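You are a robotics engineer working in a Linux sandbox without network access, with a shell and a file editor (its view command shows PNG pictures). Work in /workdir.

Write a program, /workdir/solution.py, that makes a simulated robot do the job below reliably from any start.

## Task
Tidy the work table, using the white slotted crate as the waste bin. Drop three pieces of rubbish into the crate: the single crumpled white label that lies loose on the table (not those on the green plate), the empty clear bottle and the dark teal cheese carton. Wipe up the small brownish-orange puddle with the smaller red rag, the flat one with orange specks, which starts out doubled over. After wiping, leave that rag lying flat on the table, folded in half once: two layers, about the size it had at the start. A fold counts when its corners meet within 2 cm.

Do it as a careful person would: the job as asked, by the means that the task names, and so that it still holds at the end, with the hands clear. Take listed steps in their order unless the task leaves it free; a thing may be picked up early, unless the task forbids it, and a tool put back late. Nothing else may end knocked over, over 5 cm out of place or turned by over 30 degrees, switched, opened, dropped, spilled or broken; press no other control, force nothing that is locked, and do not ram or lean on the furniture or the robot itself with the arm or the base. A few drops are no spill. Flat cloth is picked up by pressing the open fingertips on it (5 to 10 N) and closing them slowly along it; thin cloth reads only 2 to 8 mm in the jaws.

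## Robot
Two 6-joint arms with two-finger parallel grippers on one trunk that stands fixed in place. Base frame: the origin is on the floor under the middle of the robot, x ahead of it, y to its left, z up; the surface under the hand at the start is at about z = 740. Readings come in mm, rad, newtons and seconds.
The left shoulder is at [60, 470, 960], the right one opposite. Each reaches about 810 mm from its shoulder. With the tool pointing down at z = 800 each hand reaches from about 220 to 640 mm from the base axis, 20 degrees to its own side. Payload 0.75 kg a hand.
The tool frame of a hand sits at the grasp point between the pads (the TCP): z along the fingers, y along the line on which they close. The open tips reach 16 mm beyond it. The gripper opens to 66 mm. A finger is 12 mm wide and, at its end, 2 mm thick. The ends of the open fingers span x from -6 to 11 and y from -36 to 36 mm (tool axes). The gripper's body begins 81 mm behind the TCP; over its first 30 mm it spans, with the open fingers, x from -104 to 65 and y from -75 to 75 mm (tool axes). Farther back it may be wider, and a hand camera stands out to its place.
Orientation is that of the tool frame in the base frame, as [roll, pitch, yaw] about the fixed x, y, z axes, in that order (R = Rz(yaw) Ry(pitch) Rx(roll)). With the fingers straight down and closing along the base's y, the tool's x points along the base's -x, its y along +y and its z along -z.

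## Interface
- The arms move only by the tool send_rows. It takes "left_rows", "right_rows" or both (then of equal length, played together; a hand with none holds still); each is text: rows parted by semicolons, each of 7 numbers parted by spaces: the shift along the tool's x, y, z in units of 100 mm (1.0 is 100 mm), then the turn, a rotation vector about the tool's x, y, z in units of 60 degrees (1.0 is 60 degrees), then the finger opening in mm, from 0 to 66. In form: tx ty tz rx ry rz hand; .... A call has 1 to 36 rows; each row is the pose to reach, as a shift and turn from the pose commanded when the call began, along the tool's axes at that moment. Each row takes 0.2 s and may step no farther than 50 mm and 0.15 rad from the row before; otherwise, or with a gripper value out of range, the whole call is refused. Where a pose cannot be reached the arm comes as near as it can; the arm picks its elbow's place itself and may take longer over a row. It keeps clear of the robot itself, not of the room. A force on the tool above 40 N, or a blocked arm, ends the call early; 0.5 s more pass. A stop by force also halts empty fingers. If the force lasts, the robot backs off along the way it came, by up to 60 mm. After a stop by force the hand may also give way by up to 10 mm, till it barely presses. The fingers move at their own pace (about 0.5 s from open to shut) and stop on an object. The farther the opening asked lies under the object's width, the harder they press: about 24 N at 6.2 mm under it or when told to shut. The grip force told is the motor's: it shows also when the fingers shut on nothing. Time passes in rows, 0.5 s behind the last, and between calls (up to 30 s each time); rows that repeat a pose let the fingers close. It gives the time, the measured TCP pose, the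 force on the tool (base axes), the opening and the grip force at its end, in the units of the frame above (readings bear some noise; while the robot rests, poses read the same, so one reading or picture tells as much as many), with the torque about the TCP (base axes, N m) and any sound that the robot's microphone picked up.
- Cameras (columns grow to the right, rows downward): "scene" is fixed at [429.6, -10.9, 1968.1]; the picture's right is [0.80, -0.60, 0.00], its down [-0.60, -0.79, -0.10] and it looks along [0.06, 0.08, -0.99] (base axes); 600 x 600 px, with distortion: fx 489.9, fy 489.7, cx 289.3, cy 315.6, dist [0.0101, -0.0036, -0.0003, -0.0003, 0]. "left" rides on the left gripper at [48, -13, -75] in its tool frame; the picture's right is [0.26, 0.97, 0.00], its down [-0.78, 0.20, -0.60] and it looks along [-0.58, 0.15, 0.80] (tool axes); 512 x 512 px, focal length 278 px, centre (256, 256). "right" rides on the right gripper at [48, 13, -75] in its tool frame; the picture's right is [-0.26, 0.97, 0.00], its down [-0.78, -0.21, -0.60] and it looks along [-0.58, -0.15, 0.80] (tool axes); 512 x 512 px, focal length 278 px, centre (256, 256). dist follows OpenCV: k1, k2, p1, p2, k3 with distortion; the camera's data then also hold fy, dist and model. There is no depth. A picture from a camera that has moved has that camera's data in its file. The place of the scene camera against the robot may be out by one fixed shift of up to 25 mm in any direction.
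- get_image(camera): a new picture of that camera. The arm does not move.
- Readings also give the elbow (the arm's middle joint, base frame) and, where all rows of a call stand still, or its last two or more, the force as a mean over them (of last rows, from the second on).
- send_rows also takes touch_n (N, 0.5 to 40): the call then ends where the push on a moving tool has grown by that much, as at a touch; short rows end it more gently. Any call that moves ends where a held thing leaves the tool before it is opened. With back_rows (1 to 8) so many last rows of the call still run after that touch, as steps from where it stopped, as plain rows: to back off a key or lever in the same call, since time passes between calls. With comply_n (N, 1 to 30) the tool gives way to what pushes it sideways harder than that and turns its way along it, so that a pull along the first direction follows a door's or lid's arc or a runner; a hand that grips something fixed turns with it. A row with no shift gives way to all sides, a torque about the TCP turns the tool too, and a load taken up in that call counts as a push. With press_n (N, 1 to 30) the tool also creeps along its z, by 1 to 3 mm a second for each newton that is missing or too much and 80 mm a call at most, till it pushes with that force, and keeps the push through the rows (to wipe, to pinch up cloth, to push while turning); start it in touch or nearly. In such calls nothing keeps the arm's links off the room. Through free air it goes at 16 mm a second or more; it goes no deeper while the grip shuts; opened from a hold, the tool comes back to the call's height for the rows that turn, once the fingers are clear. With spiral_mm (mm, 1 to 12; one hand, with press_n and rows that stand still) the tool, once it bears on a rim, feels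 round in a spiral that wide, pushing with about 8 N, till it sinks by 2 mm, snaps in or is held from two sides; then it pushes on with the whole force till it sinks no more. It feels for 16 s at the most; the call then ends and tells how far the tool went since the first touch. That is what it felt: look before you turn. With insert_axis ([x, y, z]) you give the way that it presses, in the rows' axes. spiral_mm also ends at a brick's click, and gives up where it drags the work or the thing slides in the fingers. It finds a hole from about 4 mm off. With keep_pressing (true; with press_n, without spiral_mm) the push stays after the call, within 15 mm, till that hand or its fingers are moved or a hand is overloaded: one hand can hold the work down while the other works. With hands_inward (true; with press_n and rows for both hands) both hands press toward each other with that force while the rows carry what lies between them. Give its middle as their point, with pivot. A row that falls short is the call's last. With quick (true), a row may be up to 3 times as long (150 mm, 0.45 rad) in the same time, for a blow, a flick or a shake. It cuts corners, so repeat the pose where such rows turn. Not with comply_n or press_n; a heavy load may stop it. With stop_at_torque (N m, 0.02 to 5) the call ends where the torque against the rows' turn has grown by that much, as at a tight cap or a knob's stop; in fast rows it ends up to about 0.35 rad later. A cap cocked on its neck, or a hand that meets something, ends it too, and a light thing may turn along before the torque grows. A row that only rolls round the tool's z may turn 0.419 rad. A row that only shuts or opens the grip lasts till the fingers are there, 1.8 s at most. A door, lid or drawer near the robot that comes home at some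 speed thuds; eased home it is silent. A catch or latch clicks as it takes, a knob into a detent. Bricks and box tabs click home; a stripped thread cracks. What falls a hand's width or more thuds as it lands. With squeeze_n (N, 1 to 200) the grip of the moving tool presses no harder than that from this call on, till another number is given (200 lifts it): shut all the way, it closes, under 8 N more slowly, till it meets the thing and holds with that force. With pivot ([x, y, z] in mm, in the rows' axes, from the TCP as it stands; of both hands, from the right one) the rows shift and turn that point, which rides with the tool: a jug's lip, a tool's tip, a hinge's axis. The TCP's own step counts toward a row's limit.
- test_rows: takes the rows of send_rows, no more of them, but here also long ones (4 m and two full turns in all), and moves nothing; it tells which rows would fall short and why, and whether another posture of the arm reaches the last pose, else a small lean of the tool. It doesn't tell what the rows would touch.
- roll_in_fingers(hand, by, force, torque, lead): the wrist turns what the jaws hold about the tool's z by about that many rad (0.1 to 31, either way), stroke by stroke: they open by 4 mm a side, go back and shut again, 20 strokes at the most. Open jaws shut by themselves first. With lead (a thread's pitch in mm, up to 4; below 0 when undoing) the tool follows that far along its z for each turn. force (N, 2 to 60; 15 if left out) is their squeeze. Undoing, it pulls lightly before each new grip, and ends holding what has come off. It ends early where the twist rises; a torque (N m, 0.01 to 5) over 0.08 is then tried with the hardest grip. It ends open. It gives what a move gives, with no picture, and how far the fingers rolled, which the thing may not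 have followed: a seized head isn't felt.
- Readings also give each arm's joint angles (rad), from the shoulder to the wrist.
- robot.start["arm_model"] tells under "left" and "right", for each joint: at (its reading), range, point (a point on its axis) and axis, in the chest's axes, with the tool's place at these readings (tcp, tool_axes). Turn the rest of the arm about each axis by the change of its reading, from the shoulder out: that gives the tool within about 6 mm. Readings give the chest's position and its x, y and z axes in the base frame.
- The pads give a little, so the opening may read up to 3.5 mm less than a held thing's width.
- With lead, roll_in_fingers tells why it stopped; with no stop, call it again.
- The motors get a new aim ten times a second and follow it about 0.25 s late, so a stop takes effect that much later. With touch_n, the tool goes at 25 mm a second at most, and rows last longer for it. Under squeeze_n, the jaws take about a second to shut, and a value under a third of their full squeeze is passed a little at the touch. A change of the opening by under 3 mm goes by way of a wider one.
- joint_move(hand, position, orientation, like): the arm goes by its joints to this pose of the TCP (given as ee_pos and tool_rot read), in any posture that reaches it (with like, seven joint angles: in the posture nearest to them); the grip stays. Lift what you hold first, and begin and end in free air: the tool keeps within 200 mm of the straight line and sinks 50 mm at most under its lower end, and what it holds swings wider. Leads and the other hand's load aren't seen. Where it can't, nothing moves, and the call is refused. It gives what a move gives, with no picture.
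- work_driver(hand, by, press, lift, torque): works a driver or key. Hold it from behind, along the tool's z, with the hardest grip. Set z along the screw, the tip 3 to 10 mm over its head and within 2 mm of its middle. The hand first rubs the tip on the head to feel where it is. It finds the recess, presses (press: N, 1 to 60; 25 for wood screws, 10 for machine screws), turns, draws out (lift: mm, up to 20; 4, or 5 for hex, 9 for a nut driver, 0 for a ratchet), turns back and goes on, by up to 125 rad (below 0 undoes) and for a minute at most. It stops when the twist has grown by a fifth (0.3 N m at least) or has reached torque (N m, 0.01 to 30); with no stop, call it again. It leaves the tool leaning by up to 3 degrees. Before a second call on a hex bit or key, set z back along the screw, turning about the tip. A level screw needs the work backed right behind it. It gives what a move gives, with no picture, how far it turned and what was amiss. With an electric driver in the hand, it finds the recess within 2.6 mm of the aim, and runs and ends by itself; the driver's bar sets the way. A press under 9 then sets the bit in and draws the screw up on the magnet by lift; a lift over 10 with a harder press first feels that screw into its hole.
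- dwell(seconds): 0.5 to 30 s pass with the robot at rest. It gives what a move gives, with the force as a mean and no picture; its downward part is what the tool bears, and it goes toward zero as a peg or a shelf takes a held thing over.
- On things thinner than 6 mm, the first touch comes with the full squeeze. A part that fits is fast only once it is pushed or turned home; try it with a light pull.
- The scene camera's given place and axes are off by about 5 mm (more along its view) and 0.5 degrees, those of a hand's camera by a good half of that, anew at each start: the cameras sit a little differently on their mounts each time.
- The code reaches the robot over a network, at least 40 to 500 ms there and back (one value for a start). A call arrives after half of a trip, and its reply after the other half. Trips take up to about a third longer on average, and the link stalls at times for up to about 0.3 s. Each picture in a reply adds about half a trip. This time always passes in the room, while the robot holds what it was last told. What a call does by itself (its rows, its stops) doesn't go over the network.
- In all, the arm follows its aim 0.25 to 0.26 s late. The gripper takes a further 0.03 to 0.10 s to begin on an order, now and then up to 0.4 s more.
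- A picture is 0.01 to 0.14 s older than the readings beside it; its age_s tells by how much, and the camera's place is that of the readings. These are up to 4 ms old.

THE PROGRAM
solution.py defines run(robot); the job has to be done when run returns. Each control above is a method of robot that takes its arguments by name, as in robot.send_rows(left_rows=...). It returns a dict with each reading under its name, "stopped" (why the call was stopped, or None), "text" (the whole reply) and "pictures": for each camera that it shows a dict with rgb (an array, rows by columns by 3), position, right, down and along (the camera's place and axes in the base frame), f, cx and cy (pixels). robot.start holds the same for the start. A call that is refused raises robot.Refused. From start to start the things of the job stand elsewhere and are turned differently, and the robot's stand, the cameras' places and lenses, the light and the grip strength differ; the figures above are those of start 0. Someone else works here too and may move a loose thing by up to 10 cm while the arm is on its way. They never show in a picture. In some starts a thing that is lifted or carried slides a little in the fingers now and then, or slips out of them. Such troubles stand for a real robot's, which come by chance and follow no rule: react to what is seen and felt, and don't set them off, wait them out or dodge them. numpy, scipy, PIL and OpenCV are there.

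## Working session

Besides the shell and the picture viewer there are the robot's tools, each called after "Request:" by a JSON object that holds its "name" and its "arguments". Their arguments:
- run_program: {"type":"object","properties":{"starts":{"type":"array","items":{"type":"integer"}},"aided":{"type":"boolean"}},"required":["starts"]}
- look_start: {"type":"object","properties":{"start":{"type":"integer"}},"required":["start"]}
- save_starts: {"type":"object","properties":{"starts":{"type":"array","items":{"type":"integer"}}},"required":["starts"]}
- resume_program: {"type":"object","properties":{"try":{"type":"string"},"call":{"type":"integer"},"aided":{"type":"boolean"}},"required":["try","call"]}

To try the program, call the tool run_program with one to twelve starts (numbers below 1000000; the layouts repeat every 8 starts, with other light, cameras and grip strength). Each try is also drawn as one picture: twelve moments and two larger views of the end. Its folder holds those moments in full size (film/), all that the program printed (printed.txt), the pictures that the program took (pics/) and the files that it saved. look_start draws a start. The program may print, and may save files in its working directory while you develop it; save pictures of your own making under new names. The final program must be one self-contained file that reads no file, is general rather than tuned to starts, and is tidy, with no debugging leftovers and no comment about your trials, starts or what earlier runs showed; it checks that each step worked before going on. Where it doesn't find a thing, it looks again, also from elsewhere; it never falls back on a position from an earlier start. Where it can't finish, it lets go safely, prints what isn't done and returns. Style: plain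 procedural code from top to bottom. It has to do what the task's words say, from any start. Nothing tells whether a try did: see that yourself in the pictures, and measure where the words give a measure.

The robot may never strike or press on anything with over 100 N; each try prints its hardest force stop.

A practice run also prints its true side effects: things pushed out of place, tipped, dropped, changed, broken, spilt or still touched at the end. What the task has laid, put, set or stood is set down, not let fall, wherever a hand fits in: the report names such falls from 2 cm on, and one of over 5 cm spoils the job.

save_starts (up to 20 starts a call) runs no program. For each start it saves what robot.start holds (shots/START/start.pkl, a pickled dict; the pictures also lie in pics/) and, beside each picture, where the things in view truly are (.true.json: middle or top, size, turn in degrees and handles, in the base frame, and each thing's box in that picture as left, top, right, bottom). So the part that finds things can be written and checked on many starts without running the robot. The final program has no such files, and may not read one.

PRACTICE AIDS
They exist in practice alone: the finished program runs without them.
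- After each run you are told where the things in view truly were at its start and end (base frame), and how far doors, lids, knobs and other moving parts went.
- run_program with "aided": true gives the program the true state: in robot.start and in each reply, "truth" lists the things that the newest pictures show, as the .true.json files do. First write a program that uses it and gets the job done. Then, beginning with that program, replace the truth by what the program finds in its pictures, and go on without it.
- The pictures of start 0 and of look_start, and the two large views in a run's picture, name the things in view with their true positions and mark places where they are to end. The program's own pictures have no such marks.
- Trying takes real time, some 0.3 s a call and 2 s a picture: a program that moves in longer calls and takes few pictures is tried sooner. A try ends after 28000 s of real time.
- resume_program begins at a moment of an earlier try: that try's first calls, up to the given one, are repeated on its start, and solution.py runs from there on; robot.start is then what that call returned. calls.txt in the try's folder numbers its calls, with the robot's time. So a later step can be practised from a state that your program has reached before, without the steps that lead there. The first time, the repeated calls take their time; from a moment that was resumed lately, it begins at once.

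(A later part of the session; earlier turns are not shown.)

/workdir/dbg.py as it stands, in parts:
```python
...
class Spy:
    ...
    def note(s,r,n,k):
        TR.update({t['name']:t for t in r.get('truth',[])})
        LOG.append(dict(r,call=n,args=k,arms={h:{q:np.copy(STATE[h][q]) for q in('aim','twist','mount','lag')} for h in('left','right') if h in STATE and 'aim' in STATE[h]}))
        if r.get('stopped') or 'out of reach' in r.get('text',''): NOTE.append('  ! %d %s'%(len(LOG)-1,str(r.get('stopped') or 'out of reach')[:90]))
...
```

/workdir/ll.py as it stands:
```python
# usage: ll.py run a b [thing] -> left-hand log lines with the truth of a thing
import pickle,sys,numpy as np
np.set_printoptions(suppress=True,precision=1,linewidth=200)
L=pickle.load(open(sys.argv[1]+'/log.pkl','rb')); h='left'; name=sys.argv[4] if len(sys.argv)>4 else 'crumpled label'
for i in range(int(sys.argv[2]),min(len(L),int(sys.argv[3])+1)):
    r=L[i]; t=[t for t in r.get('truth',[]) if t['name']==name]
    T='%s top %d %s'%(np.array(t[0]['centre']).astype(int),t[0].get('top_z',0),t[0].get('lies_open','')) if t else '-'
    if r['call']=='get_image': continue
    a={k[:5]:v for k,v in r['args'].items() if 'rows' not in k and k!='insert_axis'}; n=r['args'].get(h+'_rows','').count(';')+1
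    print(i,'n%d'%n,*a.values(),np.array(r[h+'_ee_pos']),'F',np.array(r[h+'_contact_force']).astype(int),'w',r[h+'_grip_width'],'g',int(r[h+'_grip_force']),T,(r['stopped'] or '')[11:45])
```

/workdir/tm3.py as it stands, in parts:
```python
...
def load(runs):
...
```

```bash
cd /workdir && cat p_vision.py p_things.py
```

```text
# ---------------------------------------------------------------- cameras

def look(camera):
    """Take a picture. Its colours are scaled so that the table's white is 1."""
    picture = STATE['robot'].get_image(camera=camera)['pictures'][camera]
    colours = np.float32(picture['rgb'])
    view = {'camera': camera, 'position': np.array(picture['position']),
            'axes': np.array([picture['right'], picture['down'], picture['along']]),
            'lens': np.array([[picture['f'], 0, picture['cx'] - 0.5],
                              [0, picture.get('fy', picture['f']), picture['cy'] - 0.5], [0, 0, 1]]),
            'dist': np.array(picture.get('dist', np.zeros(5)), float), 'colours': colours}
    if camera != 'scene':
        tool = camera_pose(picture) @ STATE[camera]['in_camera']
        view.update(tcp=tool[:3, 3], tool=tool[:3, :3])
    if camera not in STATE['white']:
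        samples = from_above(view, plot([430, 0], 230, 5)) if camera == 'scene' else colours[::4, ::4]
        samples = samples[np.isfinite(samples[..., 0])]
        darkest = samples.min(axis=1)
        STATE['white'][camera] = np.median(samples[darkest >= np.percentile(darkest, 70)], axis=0)
    view['colours'] = colours / STATE['white'][camera]
    if camera != 'scene':
        if width(camera) > OPEN - 1:
            STATE[camera]['brightest'] = np.maximum(STATE[camera]['brightest'], view['colours'].max(axis=2))
        hide_fingers(view, width(camera))
    return view


def hide_fingers(view, opening):
    tool = STATE[view['camera']]['twist'] @ view['tool']
    sections = ((TIP, (-7, 10), (-1, 4)), (-48, (-30, 20), (-1, 44)), (-76, (-60, -5), (-1, 50)))
    for side in (1, -1):
        corners = [[x, side * (opening / 2 + y), z] for z, xs, ys in sections for x in xs for y in ys]
        outline = pixels(view, view['tcp'] + corners @ tool.T)
        hull = cv2.convexHull(np.int32(outline[np.isfinite(outline[:, 0])]))
        cv2.fillConvexPoly(view['colours'], hull, (np.nan,) * 3)


def stance(view):
    """Place and axes of the camera, put right by what has been learnt of its arm."""
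    if view['camera'] == 'scene':
        return view['position'], view['axes']
    arm = STATE[view['camera']]
    lever = view['position'] - view['tcp'] + view['tool'] @ arm['mount']
    return view['tcp'] + arm['twist'] @ lever, view['axes'] @ arm['twist'].T


def pixels(view, points):
    position, axes = stance(view)
    x, y, depth = np.moveaxis((points - position) @ axes.T, -1, 0)
    depth = np.where(depth > 10, depth, np.nan)
    x, y = x / depth, y / depth
    square = x * x + y * y
    scale = 1 + square * (view['dist'][0] + square * view['dist'][1])
    return np.stack([x * scale, y * scale], axis=-1) * np.diag(view['lens'])[:2] + view['lens'][:2, 2]


def plot(middle, half, step, angle=0):
    """A grid of places round `middle`. Its columns run along the heading `angle`."""
    half = np.broadcast_to(half, 2)
    along, across = np.meshgrid(np.arange(-half[0], half[0], step), np.arange(-half[1], half[1], step))
    return middle + along[..., None] * heading(angle) + across[..., None] * heading(angle + 90)


def search_grid(middle, half):
    """The spacing and the grid for a search: coarse for the whole table, fine for a part of it."""
    step = 1.5 if np.max(half) > 300 else 0.75
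    return step, plot(middle, half, step)


def from_above(view, grid, z=TABLE):
    """The colours that the view has at the grid's places at height z; NaN outside the picture."""
    points = np.dstack([grid, np.broadcast_to(z, grid.shape[:2])])
    where = np.nan_to_num(pixels(view, points), nan=-9).clip(-9, 9999).astype(np.float32)
    return cv2.remap(view['colours'], where, None, cv2.INTER_LINEAR, borderValue=(np.nan,) * 3)


def blur(image, sigma):
    """Smooth the part of the image that was seen."""
    seen = np.isfinite(image)
    total, weight = (cv2.GaussianBlur(np.float32(part), (0, 0), sigma) for part in (np.nan_to_num(image), seen))
    return np.where(seen, total / (weight + 1e-6), np.nan).astype(np.float32)


def disc(radius):
    return cv2.getStructuringElement(cv2.MORPH_ELLIPSE, (2 * int(radius) + 1,) * 2)


def grown(mask, radius):
    """The mask grown by so many cells, or shrunk if the radius is negative."""
    return (cv2.dilate if radius > 0 else cv2.erode)(np.uint8(mask), disc(abs(radius))) > 0


def patches(mask, grid):
    """The mask's connected parts with their holes filled, largest first."""
    cell = length(grid[0, 1] - grid[0, 0]) ** 2
    found = []
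    for contour in cv2.findContours(np.uint8(mask), cv2.RETR_EXTERNAL, cv2.CHAIN_APPROX_NONE)[0]:
        if len(contour) > 8:
            inside = cv2.drawContours(np.zeros(mask.shape, np.uint8), [contour], 0, 1, -1) > 0
            outline = np.float32(grid[contour[:, 0, 1], contour[:, 0, 0]])
            middle, sides, angle = cv2.minAreaRect(outline)
            found.append({'mask': inside, 'outline': outline, 'area': inside.sum() * cell,
                          'middle': np.array(middle), 'centre': grid[inside].mean(axis=0),
                          'long': max(sides), 'short': min(sides),
                          'angle': angle if sides[0] > sides[1] else angle + 90})
    return sorted(found, key=lambda patch: -patch['area'])


def surround(patch, step, inner, outer):
    """The mask of the band between these two distances from a patch."""
    distance = step * cv2.distanceTransform(np.uint8(~patch['mask']), cv2.DIST_L2, 3)
    return (distance > inner) & (distance < outer)


def watch_pose(hand, xy, z, height, yaw):
    """The pose that shows a place, clear of the fingers, from a camera that high above it."""
    out = heading(outward(hand, xy))
    for lean in range(0, 56, 2):
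        axes = pose_at(xy, z, yaw, lean * out)[:3, :3]
        sight = axes @ [-0.135, 0, 1]
        pose = make_pose(np.r_[xy, z] + sight * height / sight[2] - axes @ [48, 0, -75], axes)
        if can_reach(hand, pose, 10):
            return pose
    return None


def across_picture(hand, xy, angle):
    """The outward yaw that lays a line of this heading across the hand camera's picture."""
    out = outward(hand, xy)
    return out + wrap(angle + (105 if hand == 'right' else 75) - out, 180)


def find_fingertips(view):
    """Learn how the camera sits on its mount from the open fingertips, which are dark in all its pictures."""
    arm = STATE[view['camera']]
    finger = grown(grown(blur(arm['brightest'], 0.8) < 0.55, -1), 1)
    rows, columns = np.nonzero(finger)
    dark = np.c_[columns, rows]
    tips = view['tcp'] + np.array([[6, -OPEN / 2, TIP], [6, OPEN / 2, TIP]]) @ (arm['twist'] @ view['tool']).T
    seen = []
    for expected, inward in zip(pixels(view, tips), (1, -1)):
        near = dark[np.linalg.norm(dark - expected, axis=1) < 36]
        if not 150 < len(near) < 2600:
            return
        seen.append(near[np.argmax(near @ [0.7 * inward, -1])])

    def miss(mount):
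        arm['mount'] = mount
        return np.r_[(pixels(view, tips) - seen).ravel(), 0.3 * mount]

    before = arm['mount']
    fit = least_squares(miss, np.zeros(3))
    arm['mount'] = fit.x if np.abs(fit.fun[:4]).max() < 4 and length(fit.x) < 13 else before


def level(hand, views, thing, finder, shade, border, slope):
    """Learn the hand's true tilt from two views of a flat thing: a tilt strains one against the other.

    The piece that is compared reaches `border` beyond the thing, whose top sinks by `slope` across it.
    """
    arm = STATE[hand]
    before, match = arm['twist'], 0
    offsets = plot(np.zeros(2), np.array([thing['long'], thing['short']]) / 2 + border + 16, 0.5, thing['angle'])
    z = thing['z'] + slope * offsets @ heading(thing['angle'] + 90)
    for _ in range(3):
        found = [finder(view, thing['middle'], thing['long'] / 2 + 80) for view in views]
        if not all(found):
            break
        first, second = (np.nan_to_num(shade(from_above(view, seen[0]['middle'] + offsets, z)))
                         for view, seen in zip(views, found))
        first = first[32:-32, 32:-32]
        shift = cv2.minMaxLoc(cv2.matchTemplate(second, first, cv2.TM_CCOEFF_NORMED))[3]
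        warp = np.float32([[1, 0, shift[0]], [0, 1, shift[1]]])
        try:
            match, warp = cv2.findTransformECC(first, second, warp, cv2.MOTION_AFFINE, (3, 80, 1e-6), None, 5)
        except cv2.error:
            match = 0
            break
        one, other = (stance(view)[0] for view in views)
        strain = complex(warp[0, 0] - warp[1, 1], warp[0, 1] + warp[1, 0]) * complex(*heading(2 * thing['angle']))
        tilt = np.degrees(1) * strain * ((one[2] + other[2]) / 2 - thing['z']) / complex(*(other - one)[:2])
        arm['twist'] = turning([tilt.imag, -tilt.real, 0]) @ arm['twist']
    if match < 0.85 or arm['twist'][2, 2] < np.cos(np.radians(9)):
        arm['twist'] = before
        return False
    arm['aim'] = make_pose(arm['aim'][:3, 3], arm['twist'] @ before.T @ arm['aim'][:3, :3])
    return True


# ---------------------------------------------------------------- rag and puddle

def redness(colours):
    return (colours[..., 0] - colours[..., 1:].max(axis=-1)) / (colours[..., 0] + 0.1)


def tan(colours):
    return (colours[..., 0] - colours[..., 2]) / (colours[..., 0] + 0.1)


def find_rag(view, middle, half):
    """Flat red rags, smallest first: the outline, and the end and heading of the straight, folded edge."""
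    _, grid = search_grid(middle, half)
    colours = from_above(view, grid, TABLE + 3)
    found = []
    for patch in patches(grown(grown(redness(colours) > 0.4, -2), 2), grid):
        if 7000 < patch['area'] < 24000 and 150 < patch['long'] < 260 and patch['short'] < 125:
            outline = patch['outline']
            sides = []
            for angle in (patch['angle'], patch['angle'] + 180):
                depth = outline @ heading(angle - 90)
                sides.append((outline[depth < depth.min() + 6], angle))
            edge, angle = max(sides, key=lambda side: len(side[0]))
            line = cv2.fitLine(edge, cv2.DIST_HUBER, 0, 0.01, 0.01).ravel()
            angle += wrap(bearing(line) - angle, 180)
            along, across = heading(angle), heading(angle - 90)
            origin = line[2:] + along * ((outline - line[2:]) @ along).min()
            found.append(dict(patch, angle=angle, along=along, across=across, origin=origin, z=TABLE + 3))
    return sorted(found, key=lambda rag: rag['area'])


def bare(colours):
    """Where the colours are those of the bare table, in light or in shade."""
    return (np.ptp(colours, axis=-1) < 0.1) & (colours.min(axis=-1) > 0.55)


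def find_puddle(view, middle, half):
    """Small brownish patches that have bare table round them, nearest first."""
    step, grid = search_grid(middle, half)
    colours = blur(from_above(view, grid), 1)
    wet = (tan(colours) > 0.09) & (redness(colours) > -0.02) & (redness(colours) < 0.25) & (colours[..., 1] > 0.35)
    found = []
    for patch in patches(grown(grown(grown(wet, 3 / step), -5 / step), 2 / step), grid):
        if 500 < patch['area'] < 4000 and patch['long'] < 90:
            if bare(colours)[surround(patch, step, 6, 14)].mean() > 0.6:
                found.append(dict(patch, z=TABLE))
    return sorted(found, key=lambda patch: length(patch['middle'] - middle))


def flap_edge(view, grid, shadowed=False):
    """The free edge of the rag's upper layer, a thin dark line along the grid: rows of x, y.

    Where the fingers cast their soft shadows, only what is darker than both of its sides counts.
    """
    colours = from_above(view, grid, TABLE + 3)
    cloth = grown(redness(colours) > 0.2, -2 if shadowed else -5)
    speck = grown(redness(blur(colours, 1)) < np.median(redness(colours)[cloth]) - 0.05, 2)
    weight = np.float32(cloth & ~speck)
    light = weight * np.log(np.nan_to_num(colours[..., 0]) + 0.02)
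    covers = [cv2.GaussianBlur(weight, (0, 0), 3, sigmaY=sigma) + 1e-3 for sigma in (6, 1.2)]
    wide, thin = (cv2.GaussianBlur(light, (0, 0), 3, sigmaY=sigma) / cover for sigma, cover in zip((6, 1.2), covers))
    if shadowed:
        sides = np.pad(np.where(covers[1] > 0.5, thin, np.nan), ((3, 3), (0, 0)), constant_values=np.nan)
        wide = (sides[6:] + sides[:-6]) / 2
    score = np.nan_to_num((wide - thin) * weight).clip(-0.01, 0.03)
    steps = np.zeros(score.shape, int)
    total = score[:, 0]
    for column in range(1, score.shape[1]):
        options = np.stack([np.r_[-9, total[:-1]] - 0.003, total, np.r_[total[1:], -9] - 0.003])
        steps[:, column], total = options.argmax(axis=0) - 1, options.max(axis=0) + score[:, column]
    row, edge = int(total.argmax()), []
    for column in range(score.shape[1] - 1, -1, -1):
        if cloth[row, column]:
            edge.append(grid[row, column])
        row += steps[row, column]
    return np.array(edge[::-1])


def drift(old, new, spot, z, shade):
    """How far what lies round a spot is in the new view from where the old one has it; None if unlike."""
    around, near = (blur(shade(from_above(view, plot(spot, half, 0.5), z)), 1.5)
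                    for view, half in ((old, 95), (new, 60)))
    seen = grown(np.isfinite(near), -3)
    if seen.sum() < 5000:
        return None
    cost = cv2.matchTemplate(np.nan_to_num(around), np.nan_to_num(near), cv2.TM_SQDIFF, mask=np.float32(seen))
    least, _, where, _ = cv2.minMaxLoc(cost / seen.sum())
    return 35 - 0.5 * np.array(where) if least < 0.3 * near[seen].var() else None


# ---------------------------------------------------------------- crate and rubbish

def beyond(points, middle, angle, sides):
    """How far the points lie outside a rectangle; negative inside."""
    offset = np.asarray(points)[..., :2] - middle
    return np.maximum(abs(offset @ heading(angle)) - sides[0] / 2, abs(offset @ heading(angle + 90)) - sides[1] / 2)


def find_crate(view, middle, half):
    """The crate, by its rim: a thin rectangle that is a little bluer than all round it."""
    grid = plot(middle, np.add(half, 280), 3.0)
    colours = blur(from_above(view, grid, CRATE_TOP), 1)
    blue = (colours[..., 2] - colours[..., :2].mean(axis=-1)) / (colours.mean(axis=-1) + 0.1)
    blue = np.where(colours.min(axis=-1) > 0.3, blue, -0.05).clip(-0.05, 0.1)
    ridge = cv2.morphologyEx(np.float32(blue), cv2.MORPH_TOPHAT, disc(5)).clip(0, 0.025) / 0.025
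    best = {'score': 0}
    for angle in np.arange(0, 180, 1.5):
        outside = beyond(plot(np.zeros(2), 300, 3.0), 0, angle, CRATE)
        rim, border = (outside > -14) & (outside < 0), (outside > 2) & (outside < 16)
        score = cv2.filter2D(ridge, -1, np.float32(rim / rim.sum() - border / border.sum()),
                             borderType=cv2.BORDER_CONSTANT)
        if score.max() > best['score']:
            best = {'score': score.max(), 'middle': grid.reshape(-1, 2)[score.argmax()], 'angle': angle}
    return best if best['score'] > 0.16 else None


def find_hub(view, middle):
    """The yellowish boss in the middle of the crate's floor."""
    grid = plot(middle, 90, 1.0)
    colours = blur(from_above(view, grid, CRATE_FLOOR), 1.5)
    if not np.isfinite(colours).any():
        return None
    for patch in patches(tan(colours) > np.nanmedian(tan(colours)) + 0.06, grid):
        if 13 < patch['short'] and patch['long'] < 32 and bare(colours)[surround(patch, 1.0, 6, 20)].mean() > 0.6:
            return patch['middle']
    return None


def print_shade(colours):
    return tan(colours).clip(-0.2, 0.6)


def find_carton(view, middle, half):
    """Teal and orange boxes of the carton's size, on whichever face they lie; the best fit first."""
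    step, grid = search_grid(middle, half)
    found = []
    for long, short, height in CARTON_FACES:
        colours = from_above(view, grid, TABLE + height)
        red, green, blue = np.moveaxis(colours, -1, 0)
        teal = (np.minimum(green, blue) - red > 0.1 * green + 0.015) & (abs(blue - green) < 0.3 * green) & (green < 0.6)
        orange = (tan(colours) > 0.35) & (green > 0.42 * red) & (red > green) & (red > 0.45)
        table, flat = bare(colours), height < 40
        boxes = patches(grown(grown(binary_fill_holes(grown(teal | orange, 4 / step)), -9 / step), 5 / step), grid)
        if flat and view['camera'] == 'scene':      # from afar the glossy teal turns grey, but the stripe shows
            boxes += patches(grown(grown(orange, -2), 2), grid)
        for patch in (patch for patch in boxes if 0.55 < patch['long'] / long < 1.25 and patch['short'] < 85):
            misfit = abs(patch['long'] / long - 1) + abs(patch['short'] / short - 1)
            alone = table[surround(patch, step, 8, 40)].mean()
            if (flat and (misfit < 0.75 and teal[patch['mask']].mean() > 0.15 or view['camera'] == 'scene' and alone > 0.3)
                    or misfit < 0.25 and alone > 0.55):
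                found.append(dict(patch, z=TABLE + height, sides=(long, short), misfit=misfit + 0.1 * (not flat)))
    return sorted(found, key=lambda patch: patch['misfit'])


def black_patches(view, middle, half, z, radius):
    """Black things at height z that stand alone and are wider than twice the radius, in any light."""
    step, grid = search_grid(middle, half)
    colours = from_above(view, grid, z)
    for limit in (0.3, 0.42, 0.52):
        black = (colours.max(axis=-1) < limit) & (np.ptp(colours, axis=-1) < 0.09)
        for patch in patches(grown(grown(black, -radius / step), radius / step), grid):
            if patch['long'] < 75 and np.isfinite(colours[surround(patch, step, 0, 2)]).all():
                if black[surround(patch, step, 8, 30)].mean() < 0.1:
                    yield patch


def upright_caps(view, middle, half):
    """The caps of standing bottles. A slanting view adds a cap's side, on the near side of its top."""
    for patch in black_patches(view, middle, half, BOTTLE_TOP, 7):
        sight = np.r_[patch['middle'], BOTTLE_TOP] - stance(view)[0]
        away, beside = heading(bearing(sight)), heading(bearing(sight) + 90)
        along, across = patch['outline'] @ away, patch['outline'] @ beside
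        size = np.ptp(across)
        if 26 < size < 42 and -7 < np.ptp(along) - size < 7 + 22 * length(sight[:2]) / abs(sight[2]):
            top = (along.max() - size / 2) * away + (across.min() + size / 2) * beside
            yield dict(patch, middle=top, z=BOTTLE_TOP, lying=False)


def lying_caps(view, middle, half):
    """The caps of bottles that lie on the table, with the heading from the cap to the body."""
    for patch in black_patches(view, middle, half, BOTTLE_AXIS, 5):
        if 26 < patch['long'] < 42 and 13 < patch['short'] < 32:
            grid = plot(patch['middle'], 160, 1.5)
            shade = from_above(view, grid, BOTTLE_AXIS).mean(axis=-1)
            detail = np.nan_to_num(abs(blur(shade, 0.7) - blur(shade, 3))).clip(0, 0.03)
            angles = patch['angle'] + np.r_[60:121:3, 240:301:3]
            body = [detail[beyond(grid, patch['middle'] + 80 * heading(angle), angle, (120, 50)) < 0].mean()
                    for angle in angles]
            if max(body) > 0.008:
                yield dict(patch, angle=angles[np.argmax(body)], z=BOTTLE_AXIS, lying=True)


def find_bottle(view, middle, half):
    """Bottles that have no coloured drink in them, by their black caps."""
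    found = []
    for cap in (*upright_caps(view, middle, half), *lying_caps(view, middle, half)):
        if cap['lying']:
            body = from_above(view, plot(cap['middle'] + 80 * heading(cap['angle']), (60, 20), 4, cap['angle']), cap['z'])
        else:
            body = np.concatenate([from_above(view, plot(cap['middle'], 20, 3), TABLE + z) for z in (15, 50, 85, 110)])
        body = body[(body.max(axis=-1) > 0.45) | (np.ptp(body, axis=-1) > 0.12)]
        if len(body) > 30 and np.mean(np.ptp(body, axis=-1) > 0.17) < 0.3:
            found.append(cap)
    return found


def find_label(view, middle, half):
    """Scraps of printed paper that lie alone on the smooth table, whose white is a little pinker."""
    grid = plot(middle, half, 1.0)
    colours = blur(from_above(view, grid, TABLE + 3), 0.6)
    bright = colours.mean(axis=-1) + 0.05
    pale = grown((np.ptp(colours, axis=-1) < 0.13) & (blur(bright, 1) > 0.33), -3)
    if view['camera'] == 'scene' or not pale.any():
        return []
    shade = np.where(pale, np.log(bright), np.nan)
    detail = blur(abs(blur(shade, 0.7) - blur(shade, 2.5)), 2)
    green = (colours[..., 1] - (colours[..., 0] + colours[..., 2]) / 2) / bright
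    plate = grid[grown(green > 0.25, -3) & (colours[..., 1] > 0.35)]
    green = np.where(pale, blur(green, 1.5), np.median(green[pale]))
    green -= cv2.medianBlur(np.uint8(np.clip(128 + 2000 * green, 0, 255)), 91) / 2000 - 0.064
    found = []
    masks = pale & (green > 0.008) | (detail > 0.022), pale & (detail > 0.02)       # shadows are greenish too
    for patch in (patch for mask in masks for patch in patches(grown(grown(grown(mask, 2), -5), 3), grid)):
        inside = patch['mask']
        if not (150 < patch['area'] < 2400 and patch['long'] < 60 and patch['short'] > 14 and pale[inside].mean() > 0.9):
            continue
        ring = detail[surround(patch, 1.0, 7, 22) & np.isfinite(bright)]
        busy, quiet = np.nanmean(detail[inside]), np.sum(ring < 0.009) / (len(ring) + 400)
        alone = quiet > 0.45 and np.isfinite(bright[surround(patch, 1.0, 0, 4)]).all()
        on_plate = np.sum(np.linalg.norm(plate - patch['middle'], axis=1) < 125) > 100
        by_bottle = KNOWN.get('bottle') and length(patch['middle'] - KNOWN['bottle']['middle']) < 50
        if busy > 0.008 and green[inside].mean() > 0.004 and alone and not (on_plate or by_bottle):
            found.append(dict(patch, z=TABLE + 3, score=min(busy, 0.02) * quiet * np.sqrt(patch['area'])))
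    return sorted(found, key=lambda patch: -patch['score'])


def label_shift(label, view):
    """How far the label's print is in a closer view from where it was seen; None if the place is bare."""
    old, new = (np.log(from_above(source, plot(label['middle'], 56, 0.5), label['z']).mean(axis=-1) + 0.05)
                for source in (label['view'], view))
    old, new = (np.nan_to_num(blur(shade, 2.5) - blur(shade, 7)).clip(-0.06, 0.06) for shade in (old, new))
    _, score, _, where = cv2.minMaxLoc(cv2.matchTemplate(new, old[64:-64, 64:-64], cv2.TM_CCOEFF_NORMED))
    if score > 0.6:
        return 0.5 * np.array(where) - 32
    return np.zeros(2) if new[90:-90, 90:-90].std() > 0.5 * old[90:-90, 90:-90].std() else None
```

```bash
cd /workdir && cat sm.sh dbg.py x_rag.py x_lab3.py; ./sm.sh 039
```

```text
# ./sm.sh 033 -> summary of label pinches, stops and rag pinches
for r in runs/$1*; do echo "== $r  stops $(grep -c '!' $r/note.txt) takes $(grep -c 'take_' $r/note.txt) lands-failed $(grep -c 'pull_upper_layer(right) -> None' $r/note.txt)"; grep -h "shut(left\|gained\|shut(right\|pull_upper\|marks_now" $r/note.txt | sed 's/shut([a-z]*) -> None at .*\] w/w/; s/pull_upper_layer(right) ->/L/; s/TRUE \[[^]]*\] =//; s/open.*//; s/marks_now() ->//; s/crate_has_gained() ->//; s/^[0-9]* t[0-9]*//' | awk '/seen/{sub(/\] .*/,"]"); print; next}{printf "%s|",$0}'; done | cut -c1-170


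import pickle, time as _t
np.set_printoptions(suppress=True,precision=1,linewidth=200)
LOG=[]; TR={}; NOTE=[]
class Spy:
    def __init__(s,r): s.r=r; s.start=r.start; s.Refused=r.Refused; s.note(r.start,'start',{})
    def note(s,r,n,k):
        TR.update({t['name']:t for t in r.get('truth',[])})
        LOG.append(dict(r,call=n,args=k,arms={h:{q:np.copy(STATE[h][q]) for q in('aim','twist','mount','lag')} for h in('left','right') if h in STATE and 'aim' in STATE[h]}))
        if r.get('stopped') or 'out of reach' in r.get('text',''): NOTE.append('  ! %d %s'%(len(LOG)-1,str(r.get('stopped') or 'out of reach')[:90]))
    def __getattr__(s,n):
        def f(**k):
            r=getattr(s.r,n)(**k); s.note(r,n,k); return r
        return f
def _brief(x):
    if isinstance(x,dict) and 'over' in x: return 'seen %s'%np.linalg.norm(x['over']-x['under'],axis=1).round()
    if isinstance(x,dict): return '{%s}'%' '.join('%s=%s'%(k,np.round(x[k],1)) for k in('middle','long','short','angle','z') if k in x)
    if isinstance(x,np.ndarray): return ('P%s z%s'%(x[:3,3].round(),(x[:3,2]*100).round()) if x.shape==(4,4) else str(x.round(1)) if x.size<5 else 'arr')
    if isinstance(x,float): return '%.1f'%x
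    if isinstance(x,tuple): return ' '.join(map(_brief,x))
    return getattr(x,'__name__',str(x))[:20]
def _true(n):
    t=TR.get(n); return '' if t is None else str(np.array(t['centre']).astype(int))
def _gaps():
    t=TR.get('small rag')
    if not t: return ''
    C=np.array(t['own_corners']); u=heading(bearing(C[3]-C[0])+11); F=np.array([u,[u[1],-u[0]]]).T
    return 'TRUE %s = %s top %d open %s'%(((C[[1,2]]-C[[0,3]])[:,:2]@F).ravel().round(),np.linalg.norm(C[[1,2]]-C[[0,3]],axis=1).round(),t['top_z'],t['lies_open'])
def _trace(name,extra=lambda a:''):
    f=globals()[name]
    def g(*a,**k):
        r=f(*a,**k); NOTE.append('%d t%.0f %s(%s) -> %s %s'%(len(LOG)-1,STATE['reply']['t'],name,' '.join(_brief(x) for x in a[:2] if not isinstance(x,(dict,np.ndarray))),_brief(r),extra(a))); return r
    g.__name__=name; globals()[name]=g
_N={'find_label':'crumpled label','find_bottle':'empty bottle','find_carton':'cheese carton','find_rag':'small rag','label':'crumpled label','bottle':'empty bottle','carton':'cheese carton'}
_trace('seek',lambda a:_true(_N.get(a[1].__name__)))
_trace('calibrate',lambda a:'%s %s'%(Rotation.from_matrix(STATE[a[0]]['twist']).as_rotvec(degrees=True),STATE[a[0]]['mount']))
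_trace('locate_crate',lambda a:_brief(KNOWN['crate'])+_true('slotted crate'))
for _n in('best_grip','label_shift','drift','pose_in_crate','crate_has_moved','crate_has_gained','level','land','still_wet','inset'): _trace(_n)
for _n in('take_label','take_bottle','take_carton','lower','shut'): _trace(_n,lambda a:'at %s w %s g %s'%(place(a[0]),width(a[0]),STATE['reply'][a[0]+'_grip_force']))
_trace('put_in_crate',lambda a:_true(_N[a[1]]))
for _n in('fold_marks','marks_now','pull_upper_layer'): _trace(_n,lambda a:_gaps())
_run=run
def run(robot):
    try: _run(Spy(robot))
    finally:
        pickle.dump(LOG,open('log.pkl','wb')); open('note.txt','w').write('\n'.join(NOTE)+'\n'); print(_gaps(),'calls',len(LOG),'cpu',int(_t.process_time()))


def _run(robot):
    begin(robot); park('left')
    try:
        wipe_puddle(); fold_rag()
    except Trouble as t: print('TROUBLE',t)
    print(' '.join(n.split('->')[1].split('TRUE')[0].split('] w')[-1].strip() +('|' if 'pull_upper' in n else '') for n in NOTE if 'pull_upper' in n or 'shut(' in n or 'inset(' in n))


def lab(): return TR.get('crumpled label')
def take_label(hand, label):
    choices = [(label['angle'] + turn - 90, 26, 0.12 * abs(wrap(turn - 90, 180))) for turn in range(0, 360, 10)]
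    pose, opening = best_grip(hand, 'label', np.r_[label['middle'], TABLE], TIP, choices, 0)
    corner = pose[:3, :3] @ [2.5 - 6 * np.clip(pose[2, 0] / 0.2, -1, 1), 0, 0]
    pose = shifted(pose, -corner[:2])
    go_above(hand, pose, 120, OPEN)
    come_down(hand, pose, 55, 5)
    shift = label_shift(label, look(hand))
    if shift is None:
        return None
    nudge(hand, grip=opening, z=30)
    if not come_down(hand, shifted(pose, shift - 2.5 * heading(outward(hand, pose[:2, 3]))), 24, 2):
        return None
    press(hand, 5)
    look(hand)
    shut(hand)
    look(hand)
    return np.array([[x, y, z] for x in (-12, 12) for y in (-10, 10) for z in (0, TIP)])
def shut(hand):
    A=aim(hand)[:3,:3]; y=A[:2,1]/length(A[:2,1]); F=np.array([y,[y[1],-y[0]]]).T; c0=np.array(lab()['centre'][:2]); C=np.array(lab()['own_corners'])
    out='LAB dir %d lean %d roll %d open %d z%.0f:'%((bearing(y)-bearing(C[2]-C[1]))%180,np.degrees(np.arcsin(A[2,0])),np.degrees(np.arcsin(A[2,1])),width(hand),place(hand)[2])
    for goal in (26,13,0):
        for _ in range(4):
            rows=max(1,int(round((STATE[hand]['grip']-goal)/4)))
            if nudge(hand,grip=goal,rows=rows,hold=3 if goal<1 else 0,press_n=5): break
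            STATE[hand]['grip']=width(hand); out+=' !'
        t=lab(); C=np.array(t['own_corners'])
        out+=' |w%.1f %s r%d t%d f%.2f'%(width(hand),np.int32(((t['centre'][:2]-c0)@F).clip(-99,99)),(bearing(y)-bearing(C[2]-C[1]+C[3]-C[0]))%180,min(99,t['top_z']-740),t['lies_open'])
    NOTE.append(out+' g%.0f'%STATE['reply']['left_grip_force'])
def _run(robot):
    begin(robot); survey()
    attempt('label','left',bin_rubbish,'label',find_label,take_label)
    NOTE.append('LAB end %s off %s %s'%(lab()['centre'],[int(length(lab()['centre'][:2]-b[0])) for b in KNOWN['binned']],KNOWN['not done']))
== runs/039_start127  stops 0 takes 0 lands-failed 0
 shut(right 3) -> None at [ 321.  -223.9  757.8] w 1.3 g 24.8| L 1  [15. 18.] top 755 |  seen [15. 18.]
 shut(right 3) -> None at [ 405.3 -254.5  757.7] w 1.5 g 0.1| L 0  [15. 18.] top 754 |  seen [15. 18.]
 shut(right 3) -> None at [ 404.9 -261.2  757.5] w 0.8 g 24.9| L 1  [14. 14.] top 754 |  seen [13. 12.]
== runs/039_start129  stops 0 takes 0 lands-failed 0
 shut(right 3) -> None at [ 320.9 -167.9  758.3] w 1.3 g 17.8| L 1  [14. 14.] top 756 |  seen [15. 12.]
== runs/039_start132  stops 0 takes 0 lands-failed 0
 shut(right 3) -> None at [315.9 -70.3 759.2] w 1.6 g 0.0| L 0  [25. 35.] top 751 |  seen [22. 39.]
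 shut(right 3) -> None at [317.5 -75.7 759.2] w 1.6 g 0.0| L 0  [21. 38.] top 753 |  seen [21. 42.]
 shut(right 3) -> None at [317.3 -80.6 759.4] w 1.3 g 27.7| L 1  [12. 12.] top 765 |  seen [13. 13.]
== runs/039_start134  stops 0 takes 0 lands-failed 0
 shut(right 3) -> None at [ 317.5 -171.6  758.7] w 1.2 g 28.2| L 1  [13.  6.] top 758 |  seen [14.  9.]
== runs/039_start140  stops 0 takes 0 lands-failed 1
 shut(right 3) -> None at [313.7 -68.3 759.7] w 1.4 g 25.5| L 1  [24.  5.] top 754 |  seen [22.  2.]
 shut(right 3) -> None at [331.8 -88.8 759.2] w 1.4 g 0.0| L 0  [22.  5.] top 756 |  seen [21.  4.]
 shut(right 3) -> None at [330.9 -95.7 759.1] w 1.4 g 0.0| L 0  [22.  6.] top 755 |  seen [20.  3.]
 L None  [20.  6.] top 756 |  seen [19.  3.]
 shut(right 3) -> None at [276.1 -89.6 759.5] w 1.4 g 32.6| L 1  [13.  6.] top 755 |  seen [12.  4.]
== runs/039_start148  stops 0 takes 0 lands-failed 0
 shut(right 3) -> None at [309.5 -71.9 759.2] w 1.3 g 28.4| L 1  [13.  6.] top 755 |  seen [15.  2.]
== runs/039_start156  stops 0 takes 0 lands-failed 0
 shut(right 3) -> None at [301.8 -78.5 759.4] w 1.2 g 32.7| L 1  [17. 17.] top 760 |  seen [18. 19.]
 shut(right 3) -> None at [324.4 -89.2 759.3] w 2.0 g 0.0| L 0  [16. 14.] top 767 |  seen [16. 16.]
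 shut(right 3) -> None at [ 383.2 -106.6  759.1] w 1.2 g 33.0| L 1  [12.  6.] top 757 |  seen [13.  3.]
```

```bash
cd /workdir; cat fp.py; python fp.py 039 2>&1 | head -60; cat lg.py
```

```text
# usage: fp.py run... -> per pinch: where it was (rag frame), hand motion, and the motion of the 4 corners
import pickle,sys,numpy as np
np.set_printoptions(suppress=True,precision=0,linewidth=200)
for run in sys.argv[1:]:
    L=pickle.load(open(run+'/log.pkl','rb')); C=None; S=[]
    for i,r in enumerate(L):
        for t in r.get('truth',[]):
            if t['name']=='small rag': C=np.array(t['own_corners']); top=t['top_z']
        S.append((C,top if C is not None else 0))
    for i,r in enumerate(L):
        a=r['args']
        if 'press_n' in a and 'right_rows' in a and float(a['right_rows'].split()[-1])==0 and float(a['right_rows'].split(';')[0].split()[-1])>5:
            j=i
            while j+1<len(L) and float(L[j+1]['args'].get('right_rows','1').split()[-1])==0: j+=1
            C0=S[i-1][0]; d=(C0[3]-C0[0])[:2]; an=np.arctan2(d[1],d[0])+np.radians(11); u=np.array([np.cos(an),np.sin(an)]); F=np.array([u,[u[1],-u[0]]]).T
            P=lambda k:np.array(L[k]['right_ee_pos'])
            print(run[5:],i,'at',(P(i)-C0[0])[:2]@F+[10,55],'w',r['right_grip_width'],'path',' '.join('%d,%d,%d'%(*((P(k)-P(i))[:2]@F).round(),round((P(k)-P(i))[2])) for k in range(i+2,j+1)))
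            for k,n in ((i,'shut'),(j,'pull'),(min(j+4,len(L)-1),'free')): print('    ',n,((S[k][0]-C0)[:,:2]@F).ravel(),'z',S[k][0][:,2]-740,'top',S[k][1])
Traceback (most recent call last):
  File "/workdir/fp.py", line 5, in <module>
    L=pickle.load(open(run+'/log.pkl','rb')); C=None; S=[]
                  ~~~~^^^^^^^^^^^^^^^^^^^^^
FileNotFoundError: [Errno 2] No such file or directory: '039/log.pkl'
# usage: lg.py run a b [hand] -> compact log lines
import pickle,sys,numpy as np
np.set_printoptions(suppress=True,precision=1,linewidth=200)
L=pickle.load(open(sys.argv[1]+'/log.pkl','rb')); h=sys.argv[4] if len(sys.argv)>4 else 'right'
for i in range(int(sys.argv[2]),min(len(L),int(sys.argv[3])+1)):
    r=L[i]
    if h+'_ee_pos' not in r or r['call']=='get_image': print(i,r['call']); continue
    a={k:v for k,v in r['args'].items() if 'rows' not in k and k!='insert_axis'}; n=r['args'].get(h+'_rows','').count(';')+1
    print(i,'t%.1f n%d'%(r['t'],n),a or '',np.array(r[h+'_ee_pos']),np.degrees(r[h+'_tool_rot']),'F',np.array(r[h+'_contact_force']).round(),'w',r[h+'_grip_width'],'g',r[h+'_grip_force'],r['stopped'] or '')
```

```bash
cd /workdir && cut -c1-200 runs/039_start140/note.txt; cut -c1-200 runs/037_start111/note.txt | head -70
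```

```text
7 t10 seek(right find_rag) -> {middle=[375.7 131. ] long=216.0 short=102.0 angle=347.5 z=743.0} [380 130 742]
11 t12 level(right [{'camera': 'right',) -> True 
11 t12 calibrate(right) -> None [ 0.3  0.5 -0. ] [-2.9  1.9 -0.5]
17 t24 seek(right find_puddle) -> {middle=[339.5  -6.6] long=51.8 short=45.0 angle=90.0 z=740.0} 
19 t26 seek(right find_rag) -> {middle=[371.8 135.3] long=216.2 short=102.7 angle=347.2 z=743.0} [380 130 742]
19 t26 best_grip(right rag) -> P[369. 100. 755.] z[  9.  40. -91.] 24 
25 t33 drift() -> [ 2.  -4.5] 
36 t47 drift() -> [ 7. -3.] 
36 t47 land(right) -> True 
42 t58 still_wet(right) -> None 
44 t60 seek(right find_rag) -> {middle=[322.4 -70.5] long=211.9 short=97.5 angle=347.0 z=743.0} [331 -72 742]
44 t60 fold_marks() -> seen [22. 34.] TRUE [ 21.  -8.  14. -30.] = [23. 34.] top 751 open 0.68
50 t69 drift() -> [ 3.5 -6. ] 
61 t83 inset(right) -> 7.6 
69 t91 drift() -> [ 4.  -4.5] 
76 t100 inset(right) -> 9.8 
76 t100 land(right) -> True 
77 t104 shut(right 3) -> None at [313.7 -68.3 759.7] w 1.4 g 25.5
87 t116 pull_upper_layer(right) -> 1 TRUE [23.  0.  3. -1.] = [24.  5.] top 754 open 0.6
89 t119 seek(right find_rag) -> {middle=[321.1 -73.9] long=215.4 short=84.5 angle=344.2 z=743.0} [328 -81 743]
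89 t119 marks_now() -> seen [22.  2.] TRUE [23.  0.  3. -1.] = [24.  5.] top 754 open 0.6
93 t128 drift() -> [ 5.5 -9.5] 
100 t137 inset(right) -> 7.5 
106 t143 drift() -> [ 5.  -8.5] 
111 t150 inset(right) -> 9.5 
111 t150 land(right) -> True 
112 t159 shut(right 3) -> None at [331.8 -88.8 759.2] w 1.4 g 0.0
117 t166 pull_upper_layer(right) -> 0 TRUE [22.  3.  3. -1.] = [22.  5.] top 756 open 0.59
119 t170 seek(right find_rag) -> {middle=[320.7 -76.9] long=215.7 short=83.6 angle=343.5 z=743.0} [327 -84 743]
119 t170 marks_now() -> seen [21.  4.] TRUE [22.  3.  3. -1.] = [22.  5.] top 756 open 0.59
123 t179 drift() -> [ 5.5 -9. ] 
128 t186 inset(right) -> 8.5 
128 t186 land(right) -> True 
129 t195 shut(right 3) -> None at [330.9 -95.7 759.1] w 1.4 g 0.0
135 t203 pull_upper_layer(right) -> 0 TRUE [21.  5.  3.  4.] = [22.  6.] top 755 open 0.58
137 t207 seek(right find_rag) -> {middle=[319.2 -78.2] long=214.4 short=82.1 angle=342.1 z=743.0} [326 -87 743]
137 t207 marks_now() -> seen [20.  3.] TRUE [21.  5.  3.  4.] = [22.  6.] top 755 open 0.58
141 t215 drift() -> [ 3. -8.] 
152 t229 inset(right) -> 5.9 
157 t234 drift() -> [ 3. -8.] 
166 t246 inset(right) -> 5.9 
171 t251 drift() -> [ 3. -8.] 
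182 t265 inset(right) -> 6.0 
187 t269 drift() -> [ 3. -9.] 
194 t279 inset(right) -> 12.4 
199 t285 land(right) -> False 
199 t285 pull_upper_layer(right) -> None TRUE [19.  5.  3.  4.] = [20.  6.] top 756 open 0.58
201 t288 seek(right find_rag) -> {middle=[319.2 -79.2] long=216.3 short=82.3 angle=342.8 z=743.0} [326 -87 743]
201 t288 marks_now() -> seen [19.  3.] TRUE [19.  5.  3.  4.] = [20.  6.] top 756 open 0.58
205 t296 drift() -> [ 3.5 -8. ] 
217 t313 inset(right) -> 8.4 
217 t313 land(right) -> True 
218 t318 shut(right 3) -> None at [276.1 -89.6 759.5] w 1.4 g 32.6
227 t328 pull_upper_layer(right) -> 1 TRUE [11. -1.  1.  4.] = [13.  6.] top 755 open 0.58
229 t332 seek(right find_rag) -> {middle=[317.9 -80.2] long=216.5 short=82.8 angle=347.0 z=743.0} [324 -88 743]
229 t332 marks_now() -> seen [12.  4.] TRUE [11. -1.  1.  4.] = [13.  6.] top 755 open 0.58
7 t14 seek(left find_carton) -> {middle=[309.5  90.1] long=123.8 short=54.8 angle=90.0 z=775.0} [320 100 757]
11 t19 level(left [{'camera': 'left', ) -> True 
11 t19 calibrate(left) -> None [ 1.6 -4.4  0. ] [ 1.7 -0.4 -2.8]
15 t30 locate_crate() -> None {middle=[783. 321.] angle=120.0}[760 337 812]
19 t36 seek(left find_carton) -> {middle=[322.1  93.7] long=126.0 short=55.5 angle=90.0 z=775.0} [320 100 757]
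23 t45 seek(left find_bottle) -> {middle=[449.3 129.8] long=30.8 short=30.0 angle=90.0 z=897.0} [445 132 817]
29 t57 seek(left find_label) -> {middle=[363.2 189.5] long=48.3 short=41.0 angle=175.6 z=743.0} [360 200 742]
29 t57 best_grip(left label) -> P[361. 193. 755.] z[ 12. -25. -96.] 26 
33 t66 label_shift() -> [ 2.5 11. ] 
39 t90 shut(left 5) -> None at [368.7 197.  759.5] w 0.0 g 26.2
39 t90 take_label(left) -> arr at [368.7 197.  759.5] w 0.0 g 26.2
43 t95 pose_in_crate(left) -> P[754. 384. 766.] z[ 62.  -8. -78.] 
45 t103 crate_has_moved() -> False 
53 t124 put_in_crate(left label) -> False [350 194 742]
55 t127 crate_has_gained(label) -> False 
56 t129 pose_in_crate(left) -> P[711. 395. 766.] z[ 58.  -7. -81.] 
58 t133 crate_has_moved() -> False 
66 t155 put_in_crate(left label) -> False [350 194 742]
68 t157 crate_has_gained(label) -> False 
70 t161 seek(left find_label) -> {middle=[354.  182.8] long=48.0 short=43.0 angle=180.0 z=743.0} [350 194 742]
70 t161 best_grip(left label) -> P[352. 188. 755.] z[ 12. -32. -94.] 26 
74 t170 label_shift() -> [ 4.  11.5] 
80 t190 shut(left 5) -> None at [359.3 193.6 759.8] w 0.0 g 25.0
80 t190 take_label(left) -> arr at [359.3 193.6 759.8] w 0.0 g 25.0
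84 t196 pose_in_crate(left) -> P[709. 302. 766.] z[ 57. -15. -81.] 
86 t204 crate_has_moved() -> False 
  ! 90 out of reach
93 t221 put_in_crate(left label) -> False [342 189 742]
95 t224 crate_has_gained(label) -> False 
96 t227 pose_in_crate(left) -> P[742. 469. 766.] z[ 63.  -0. -78.] 
98 t231 crate_has_moved() -> False 
105 t251 put_in_crate(left label) -> False [342 189 742]
107 t253 crate_has_gained(label) -> False 
115 t267 seek(left find_label) -> {middle=[338.5 178. ] long=59.0 short=54.0 angle=180.0 z=743.0} [342 189 742]
115 t267 best_grip(left label) -> P[339. 180. 756.] z[ -2. -14. -99.] 26 
121 t279 label_shift() -> [2. 9.] 
128 t296 shut(left 5) -> None at [343.9 183.4 759.9] w 0.0 g 26.2
128 t296 take_label(left) -> arr at [343.9 183.4 759.9] w 0.0 g 26.2
134 t306 seek(left find_label) -> {middle=[332. 187.] long=48.0 short=47.0 angle=180.0 z=743.0} [330 195 742]
134 t306 best_grip(left label) -> P[332. 187. 756.] z[   0.    0. -100.] 26 
138 t315 label_shift() -> [-0.5 10. ] 
145 t333 shut(left 5) -> None at [334.1 196.3 758.3] w 0.0 g 25.7
145 t333 take_label(left) -> arr at [334.1 196.3 758.3] w 0.0 g 25.7
153 t345 seek(left find_label) -> {middle=[323.4 197. ] long=49.0 short=48.1 angle=71.6 z=743.0} [321 203 743]
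153 t345 best_grip(left label) -> P[323. 197. 756.] z[   0.    0. -100.] 26 
157 t353 label_shift() -> [ 0.5 10.5] 
164 t369 shut(left 5) -> None at [327.  207.2 758.2] w 1.4 g 32.8
164 t369 take_label(left) -> arr at [327.  207.2 758.2] w 1.4 g 32.8
167 t375 pose_in_crate(left) -> P[645. 413. 766.] z[ 58.  -6. -81.] 
169 t381 crate_has_moved() -> False 
  ! 173 out of reach
176 t400 put_in_crate(left label) -> True [630 286 751]
178 t402 crate_has_gained(label) -> False 
179 t405 pose_in_crate(left) -> P[759. 312. 766.] z[ 72. -16. -67.] 
181 t410 crate_has_moved() -> True 
181 t410 pose_in_crate(left) -> P[751. 295. 766.] z[ 69. -17. -71.] 
183 t416 crate_has_moved() -> False 
190 t435 put_in_crate(left label) -> False [628 284 751]
192 t437 crate_has_gained(label) -> False 
216 t477 seek(left find_label) -> None [628 284 751]
222 t488 seek(left find_bottle) -> {middle=[449.  129.3] long=30.7 short=30.0 angle=90.0 z=897.0} [445 132 817]
222 t488 best_grip(left bottle) -> P[449. 129. 885.] z[   0.    0. -100.] 66.0 
231 t501 lower(left) -> True at [447.1 129.7 887.4] w 66.0 g 0.0
232 t504 take_bottle(left) -> arr at [446.3 130.1 884.8] w 29.0 g 32.4
235 t509 pose_in_crate(left) -> P[737. 229. 918.] z[ 73. -26. -63.] 
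237 t519 crate_has_moved() -> False 
242 t532 put_in_crate(left bottle) -> True [772 279 769]
244 t534 crate_has_gained(bottle) -> True 
246 t538 seek(left find_carton) -> {middle=[321.9  96.5] long=121.5 short=55.5 angle=90.0 z=775.0} [320 100 757]
246 t538 best_grip(left carton) -> P[322.  96. 765.] z[   0.    0. -100.] 66.0 
```

```bash
cd /workdir && python ll.py runs/037_start111 165 178 "crumpled label" | cut -c1-220; python - <<'E'
import pickle
L=pickle.load(open('/workdir/runs/037_start111/log.pkl','rb'))
print(L[173]['text'][:700])
E
cat t12.py | head -40; python t12.py runs/036* runs/037* 2>&1 | cut -c1-200
```

```text
165 n1 [327.  207.4 758.1] F [ 7 -7 13] w 1.4 g 33 [323 202 743] top 754 0.59 
166 n5 [317.8 214.8 790.8] F [ 2 -4 -9] w 1.4 g 33 [314 211 774] top 784 0.56 
167 n7 [317.5 212.8 959.9] F [ 1  0 -7] w 1.4 g 32 [317 210 943] top 952 0.57 
168 n15 [658.1 412.5 985.4] F [-14   0   0] w 1.4 g 32 [667 400 972] top 988 0.47 
170 n13 [645.7 419.3 815.2] F [-5  1 15] w 1.4 g 33 [651 408 799] top 814 0.5 
171 n8 3 [644.6 419.3 814.1] F [-5  1  8] w 1.4 g 33 [649 408 798] top 813 0.51 
172 n8 3 [644.5 419.3 813.9] F [-2  1  7] w 1.4 g 32 [649 408 798] top 812 0.51 
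173 n9 [644.6 419.6 813.9] F [-1  0  0] w 4.6 g 0 [589 467 805] top 815 0.51 
174 n3 [644.8 419.6 814. ] F [-1  0  0] w 47.6 g 0 [619 313 787] top 798 0.53 
175 n3 [649.5 415.3 816.7] F [-9  3  4] w 47.6 g 0 [630 287 751] top 762 0.6 
176 n10 [663.8 408.8 942.2] F [15 -1 -5] w 47.6 g 0 [630 286 751] top 762 0.6 
177 n5 [ 602.2  355.2 1036.4] F [-22   4  -8] w 65.8 g 0 [630 286 751] top 762 0.6 
t: 393.5
left_ee_pos: [644.6, 419.6, 813.9]
left_tool_rot: [-3.074, 0.595, 3.116]
left_contact_force: [-1.5, 0.5, 0.1]
left_mean force: [-1.0, 0.57, 0.25]
left_torque: [-0.06, 0.05, 0.03]
left_grip_width: 4.6
left_grip_force: 0.0
left_joint angles: [0.072, 0.672, 0.0, 1.536, 0.129, 0.339, -0.084]
left_elbow: [293.2, 453.0, 1158.0]
left hand out of reach, approached as far as the arm can: row 1 (row 1: the arm can't take that pose from this posture; short by 0.0 mm and 0.052 rad)
right_ee_pos: [309.7, -539.1, 1018.5]
right_tool_rot: [3.122, -0.007, 2.88]
right_contact_force: [-0.1, -0.2, 0.5]
right_mean force: [-0.04, 0.1, 0.2]
right_torque: [0.06, -0.02, 0.01]
right_grip_width: 66.0
right_gr
# label set-downs: reached height, model clearance against the true crate, crate motion
from off import *
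shot(0)
for run in sys.argv[1:]:
    try: L=pickle.load(open(run+'/log.pkl','rb'))
    except Exception: continue
    T={}; S=[]
    for r in L: T.update({t['name']:t for t in r.get('truth',[])}); S.append(dict(T))
    for i,r in enumerate(L):
        if r['args'].get('press_n')==3 and 'left_rows' in r['args'] and 'press_n' not in L[i+1]['args'] and r['left_ee_pos'][0]>560:
            tw=r['arms']['left']['twist']; P=make_pose(r['left_ee_pos'],tw@Rotation.from_euler('xyz',r['left_tool_rot']).as_matrix())
            j=i
            while 'press_n' in L[j]['args']: j-=1
            c=S[j-1]['slotted crate']; KNOWN['crate']=dict(middle=np.array(c['centre'][:2]),angle=c['yaw']+90)
            mv=[int(length(np.subtract(S[k]['slotted crate']['centre'],c['centre']))) for k in (j,i,i+2,i+3,i+4,min(i+6,len(L)-1))]
            print(run[5:].replace('_start',':'),int(run.split('start')[1])%8,P[:3,3].round(),'lean %d'%np.degrees(np.arccos(-P[2,2])),'tipz %.0f'%(P[2,3]+16*P[2,2]),'room %.0f'%clearance(P,50,crate_walls(0)),'moved',mv)
            break
036:62 6 [722. 332. 761.] lean 36 tipz 748 room 13 moved [0, 0, 0, 0, 0, 0]
036:63 7 [757. 385. 764.] lean 42 tipz 753 room 16 moved [0, 0, 0, 0, 0, 0]
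036:65 1 [737. 316. 764.] lean 42 tipz 752 room 20 moved [0, 0, 0, 0, 0, 0]
036:66 2 [714. 253. 757.] lean 42 tipz 745 room 21 moved [0, 0, 0, 0, 0, 0]
036:76 4 [701. 346. 764.] lean 36 tipz 751 room 36 moved [0, 1, 0, 0, 0, 0]
036:77 5 [729. 352. 765.] lean 36 tipz 752 room 21 moved [0, 0, 0, 0, 0, 0]
036:88 0 [764. 402. 766.] lean 39 tipz 754 room -4 moved [0, 0, 0, 0, 0, 0]
036:91 3 [731. 355. 769.] lean 36 tipz 756 room 41 moved [0, 0, 0, 0, 0, 0]
036:96 0 [759. 389. 766.] lean 36 tipz 753 room -1 moved [0, 0, 0, 0, 0, 0]
036:99 3 [733. 356. 770.] lean 36 tipz 757 room 41 moved [0, 0, 0, 0, 0, 0]
037:104 0 [758. 375. 766.] lean 36 tipz 754 room -1 moved [0, 0, 0, 0, 0, 0]
037:105 1 [733. 318. 765.] lean 39 tipz 752 room 19 moved [0, 0, 0, 0, 0, 0]
037:106 2 [711. 252. 758.] lean 39 tipz 746 room 24 moved [0, 0, 0, 0, 0, 0]
037:107 3 [740. 356. 769.] lean 36 tipz 756 room 40 moved [0, 0, 0, 0, 0, 0]
037:108 4 [703. 348. 763.] lean 36 tipz 750 room 36 moved [0, 1, 2, 2, 2, 2]
037:109 5 [741. 363. 765.] lean 36 tipz 752 room 19 moved [0, 0, 0, 0, 0, 0]
037:110 6 [741. 327. 760.] lean 45 tipz 748 room 17 moved [0, 0, 0, 0, 0, 0]
037:111 7 [757. 381. 763.] lean 39 tipz 751 room 13 moved [0, 1, 3, 3, 3, 3]
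```

```bash
cd /workdir && cat > t24.py <<'E'
# z after the descent into the crate versus the planned pose
import sys,re,pickle,numpy as np
for run in sys.argv[1:]:
    try: L=pickle.load(open(run+'/log.pkl','rb'))
    except Exception: continue
    N=open(run+'/note.txt').read().split('\n'); out=[]
    for k,n in enumerate(N):
        if 'put_in_crate' in n:
            m=[x for x in N[:k] if 'pose_in_crate' in x][-1]; z=float(m.split('P[')[1].split(']')[0].split()[2]); i0=int(m.split()[0]); i1=int(n.split()[0])
            zs=[(L[i]['left_ee_pos'][2]-z,'press_n' in L[i]['args'],float(L[i]['args'].get('left_rows','0').split()[-1])) for i in range(i0+1,i1)]
            first=next(j for j,q in enumerate(zs) if q[1] or q[2]>5)
            last=next(j for j,q in enumerate(zs) if q[2]>5)
            out.append('%s %d/%d'%(n.split('left ')[1][:3],zs[first-1][0],zs[last-1][0]))
    print(run[5:],' '.join(out))
E
python t24.py runs/036* runs/037*
```

```text
Traceback (most recent call last):
  File "/workdir/t24.py", line 10, in <module>
    zs=[(L[i]['left_ee_pos'][2]-z,'press_n' in L[i]['args'],float(L[i]['args'].get('left_rows','0').split()[-1])) for i in range(i0+1,i1)]
         ~~~~^^^^^^^^^^^^^^^
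KeyError: 'left_ee_pos'
```

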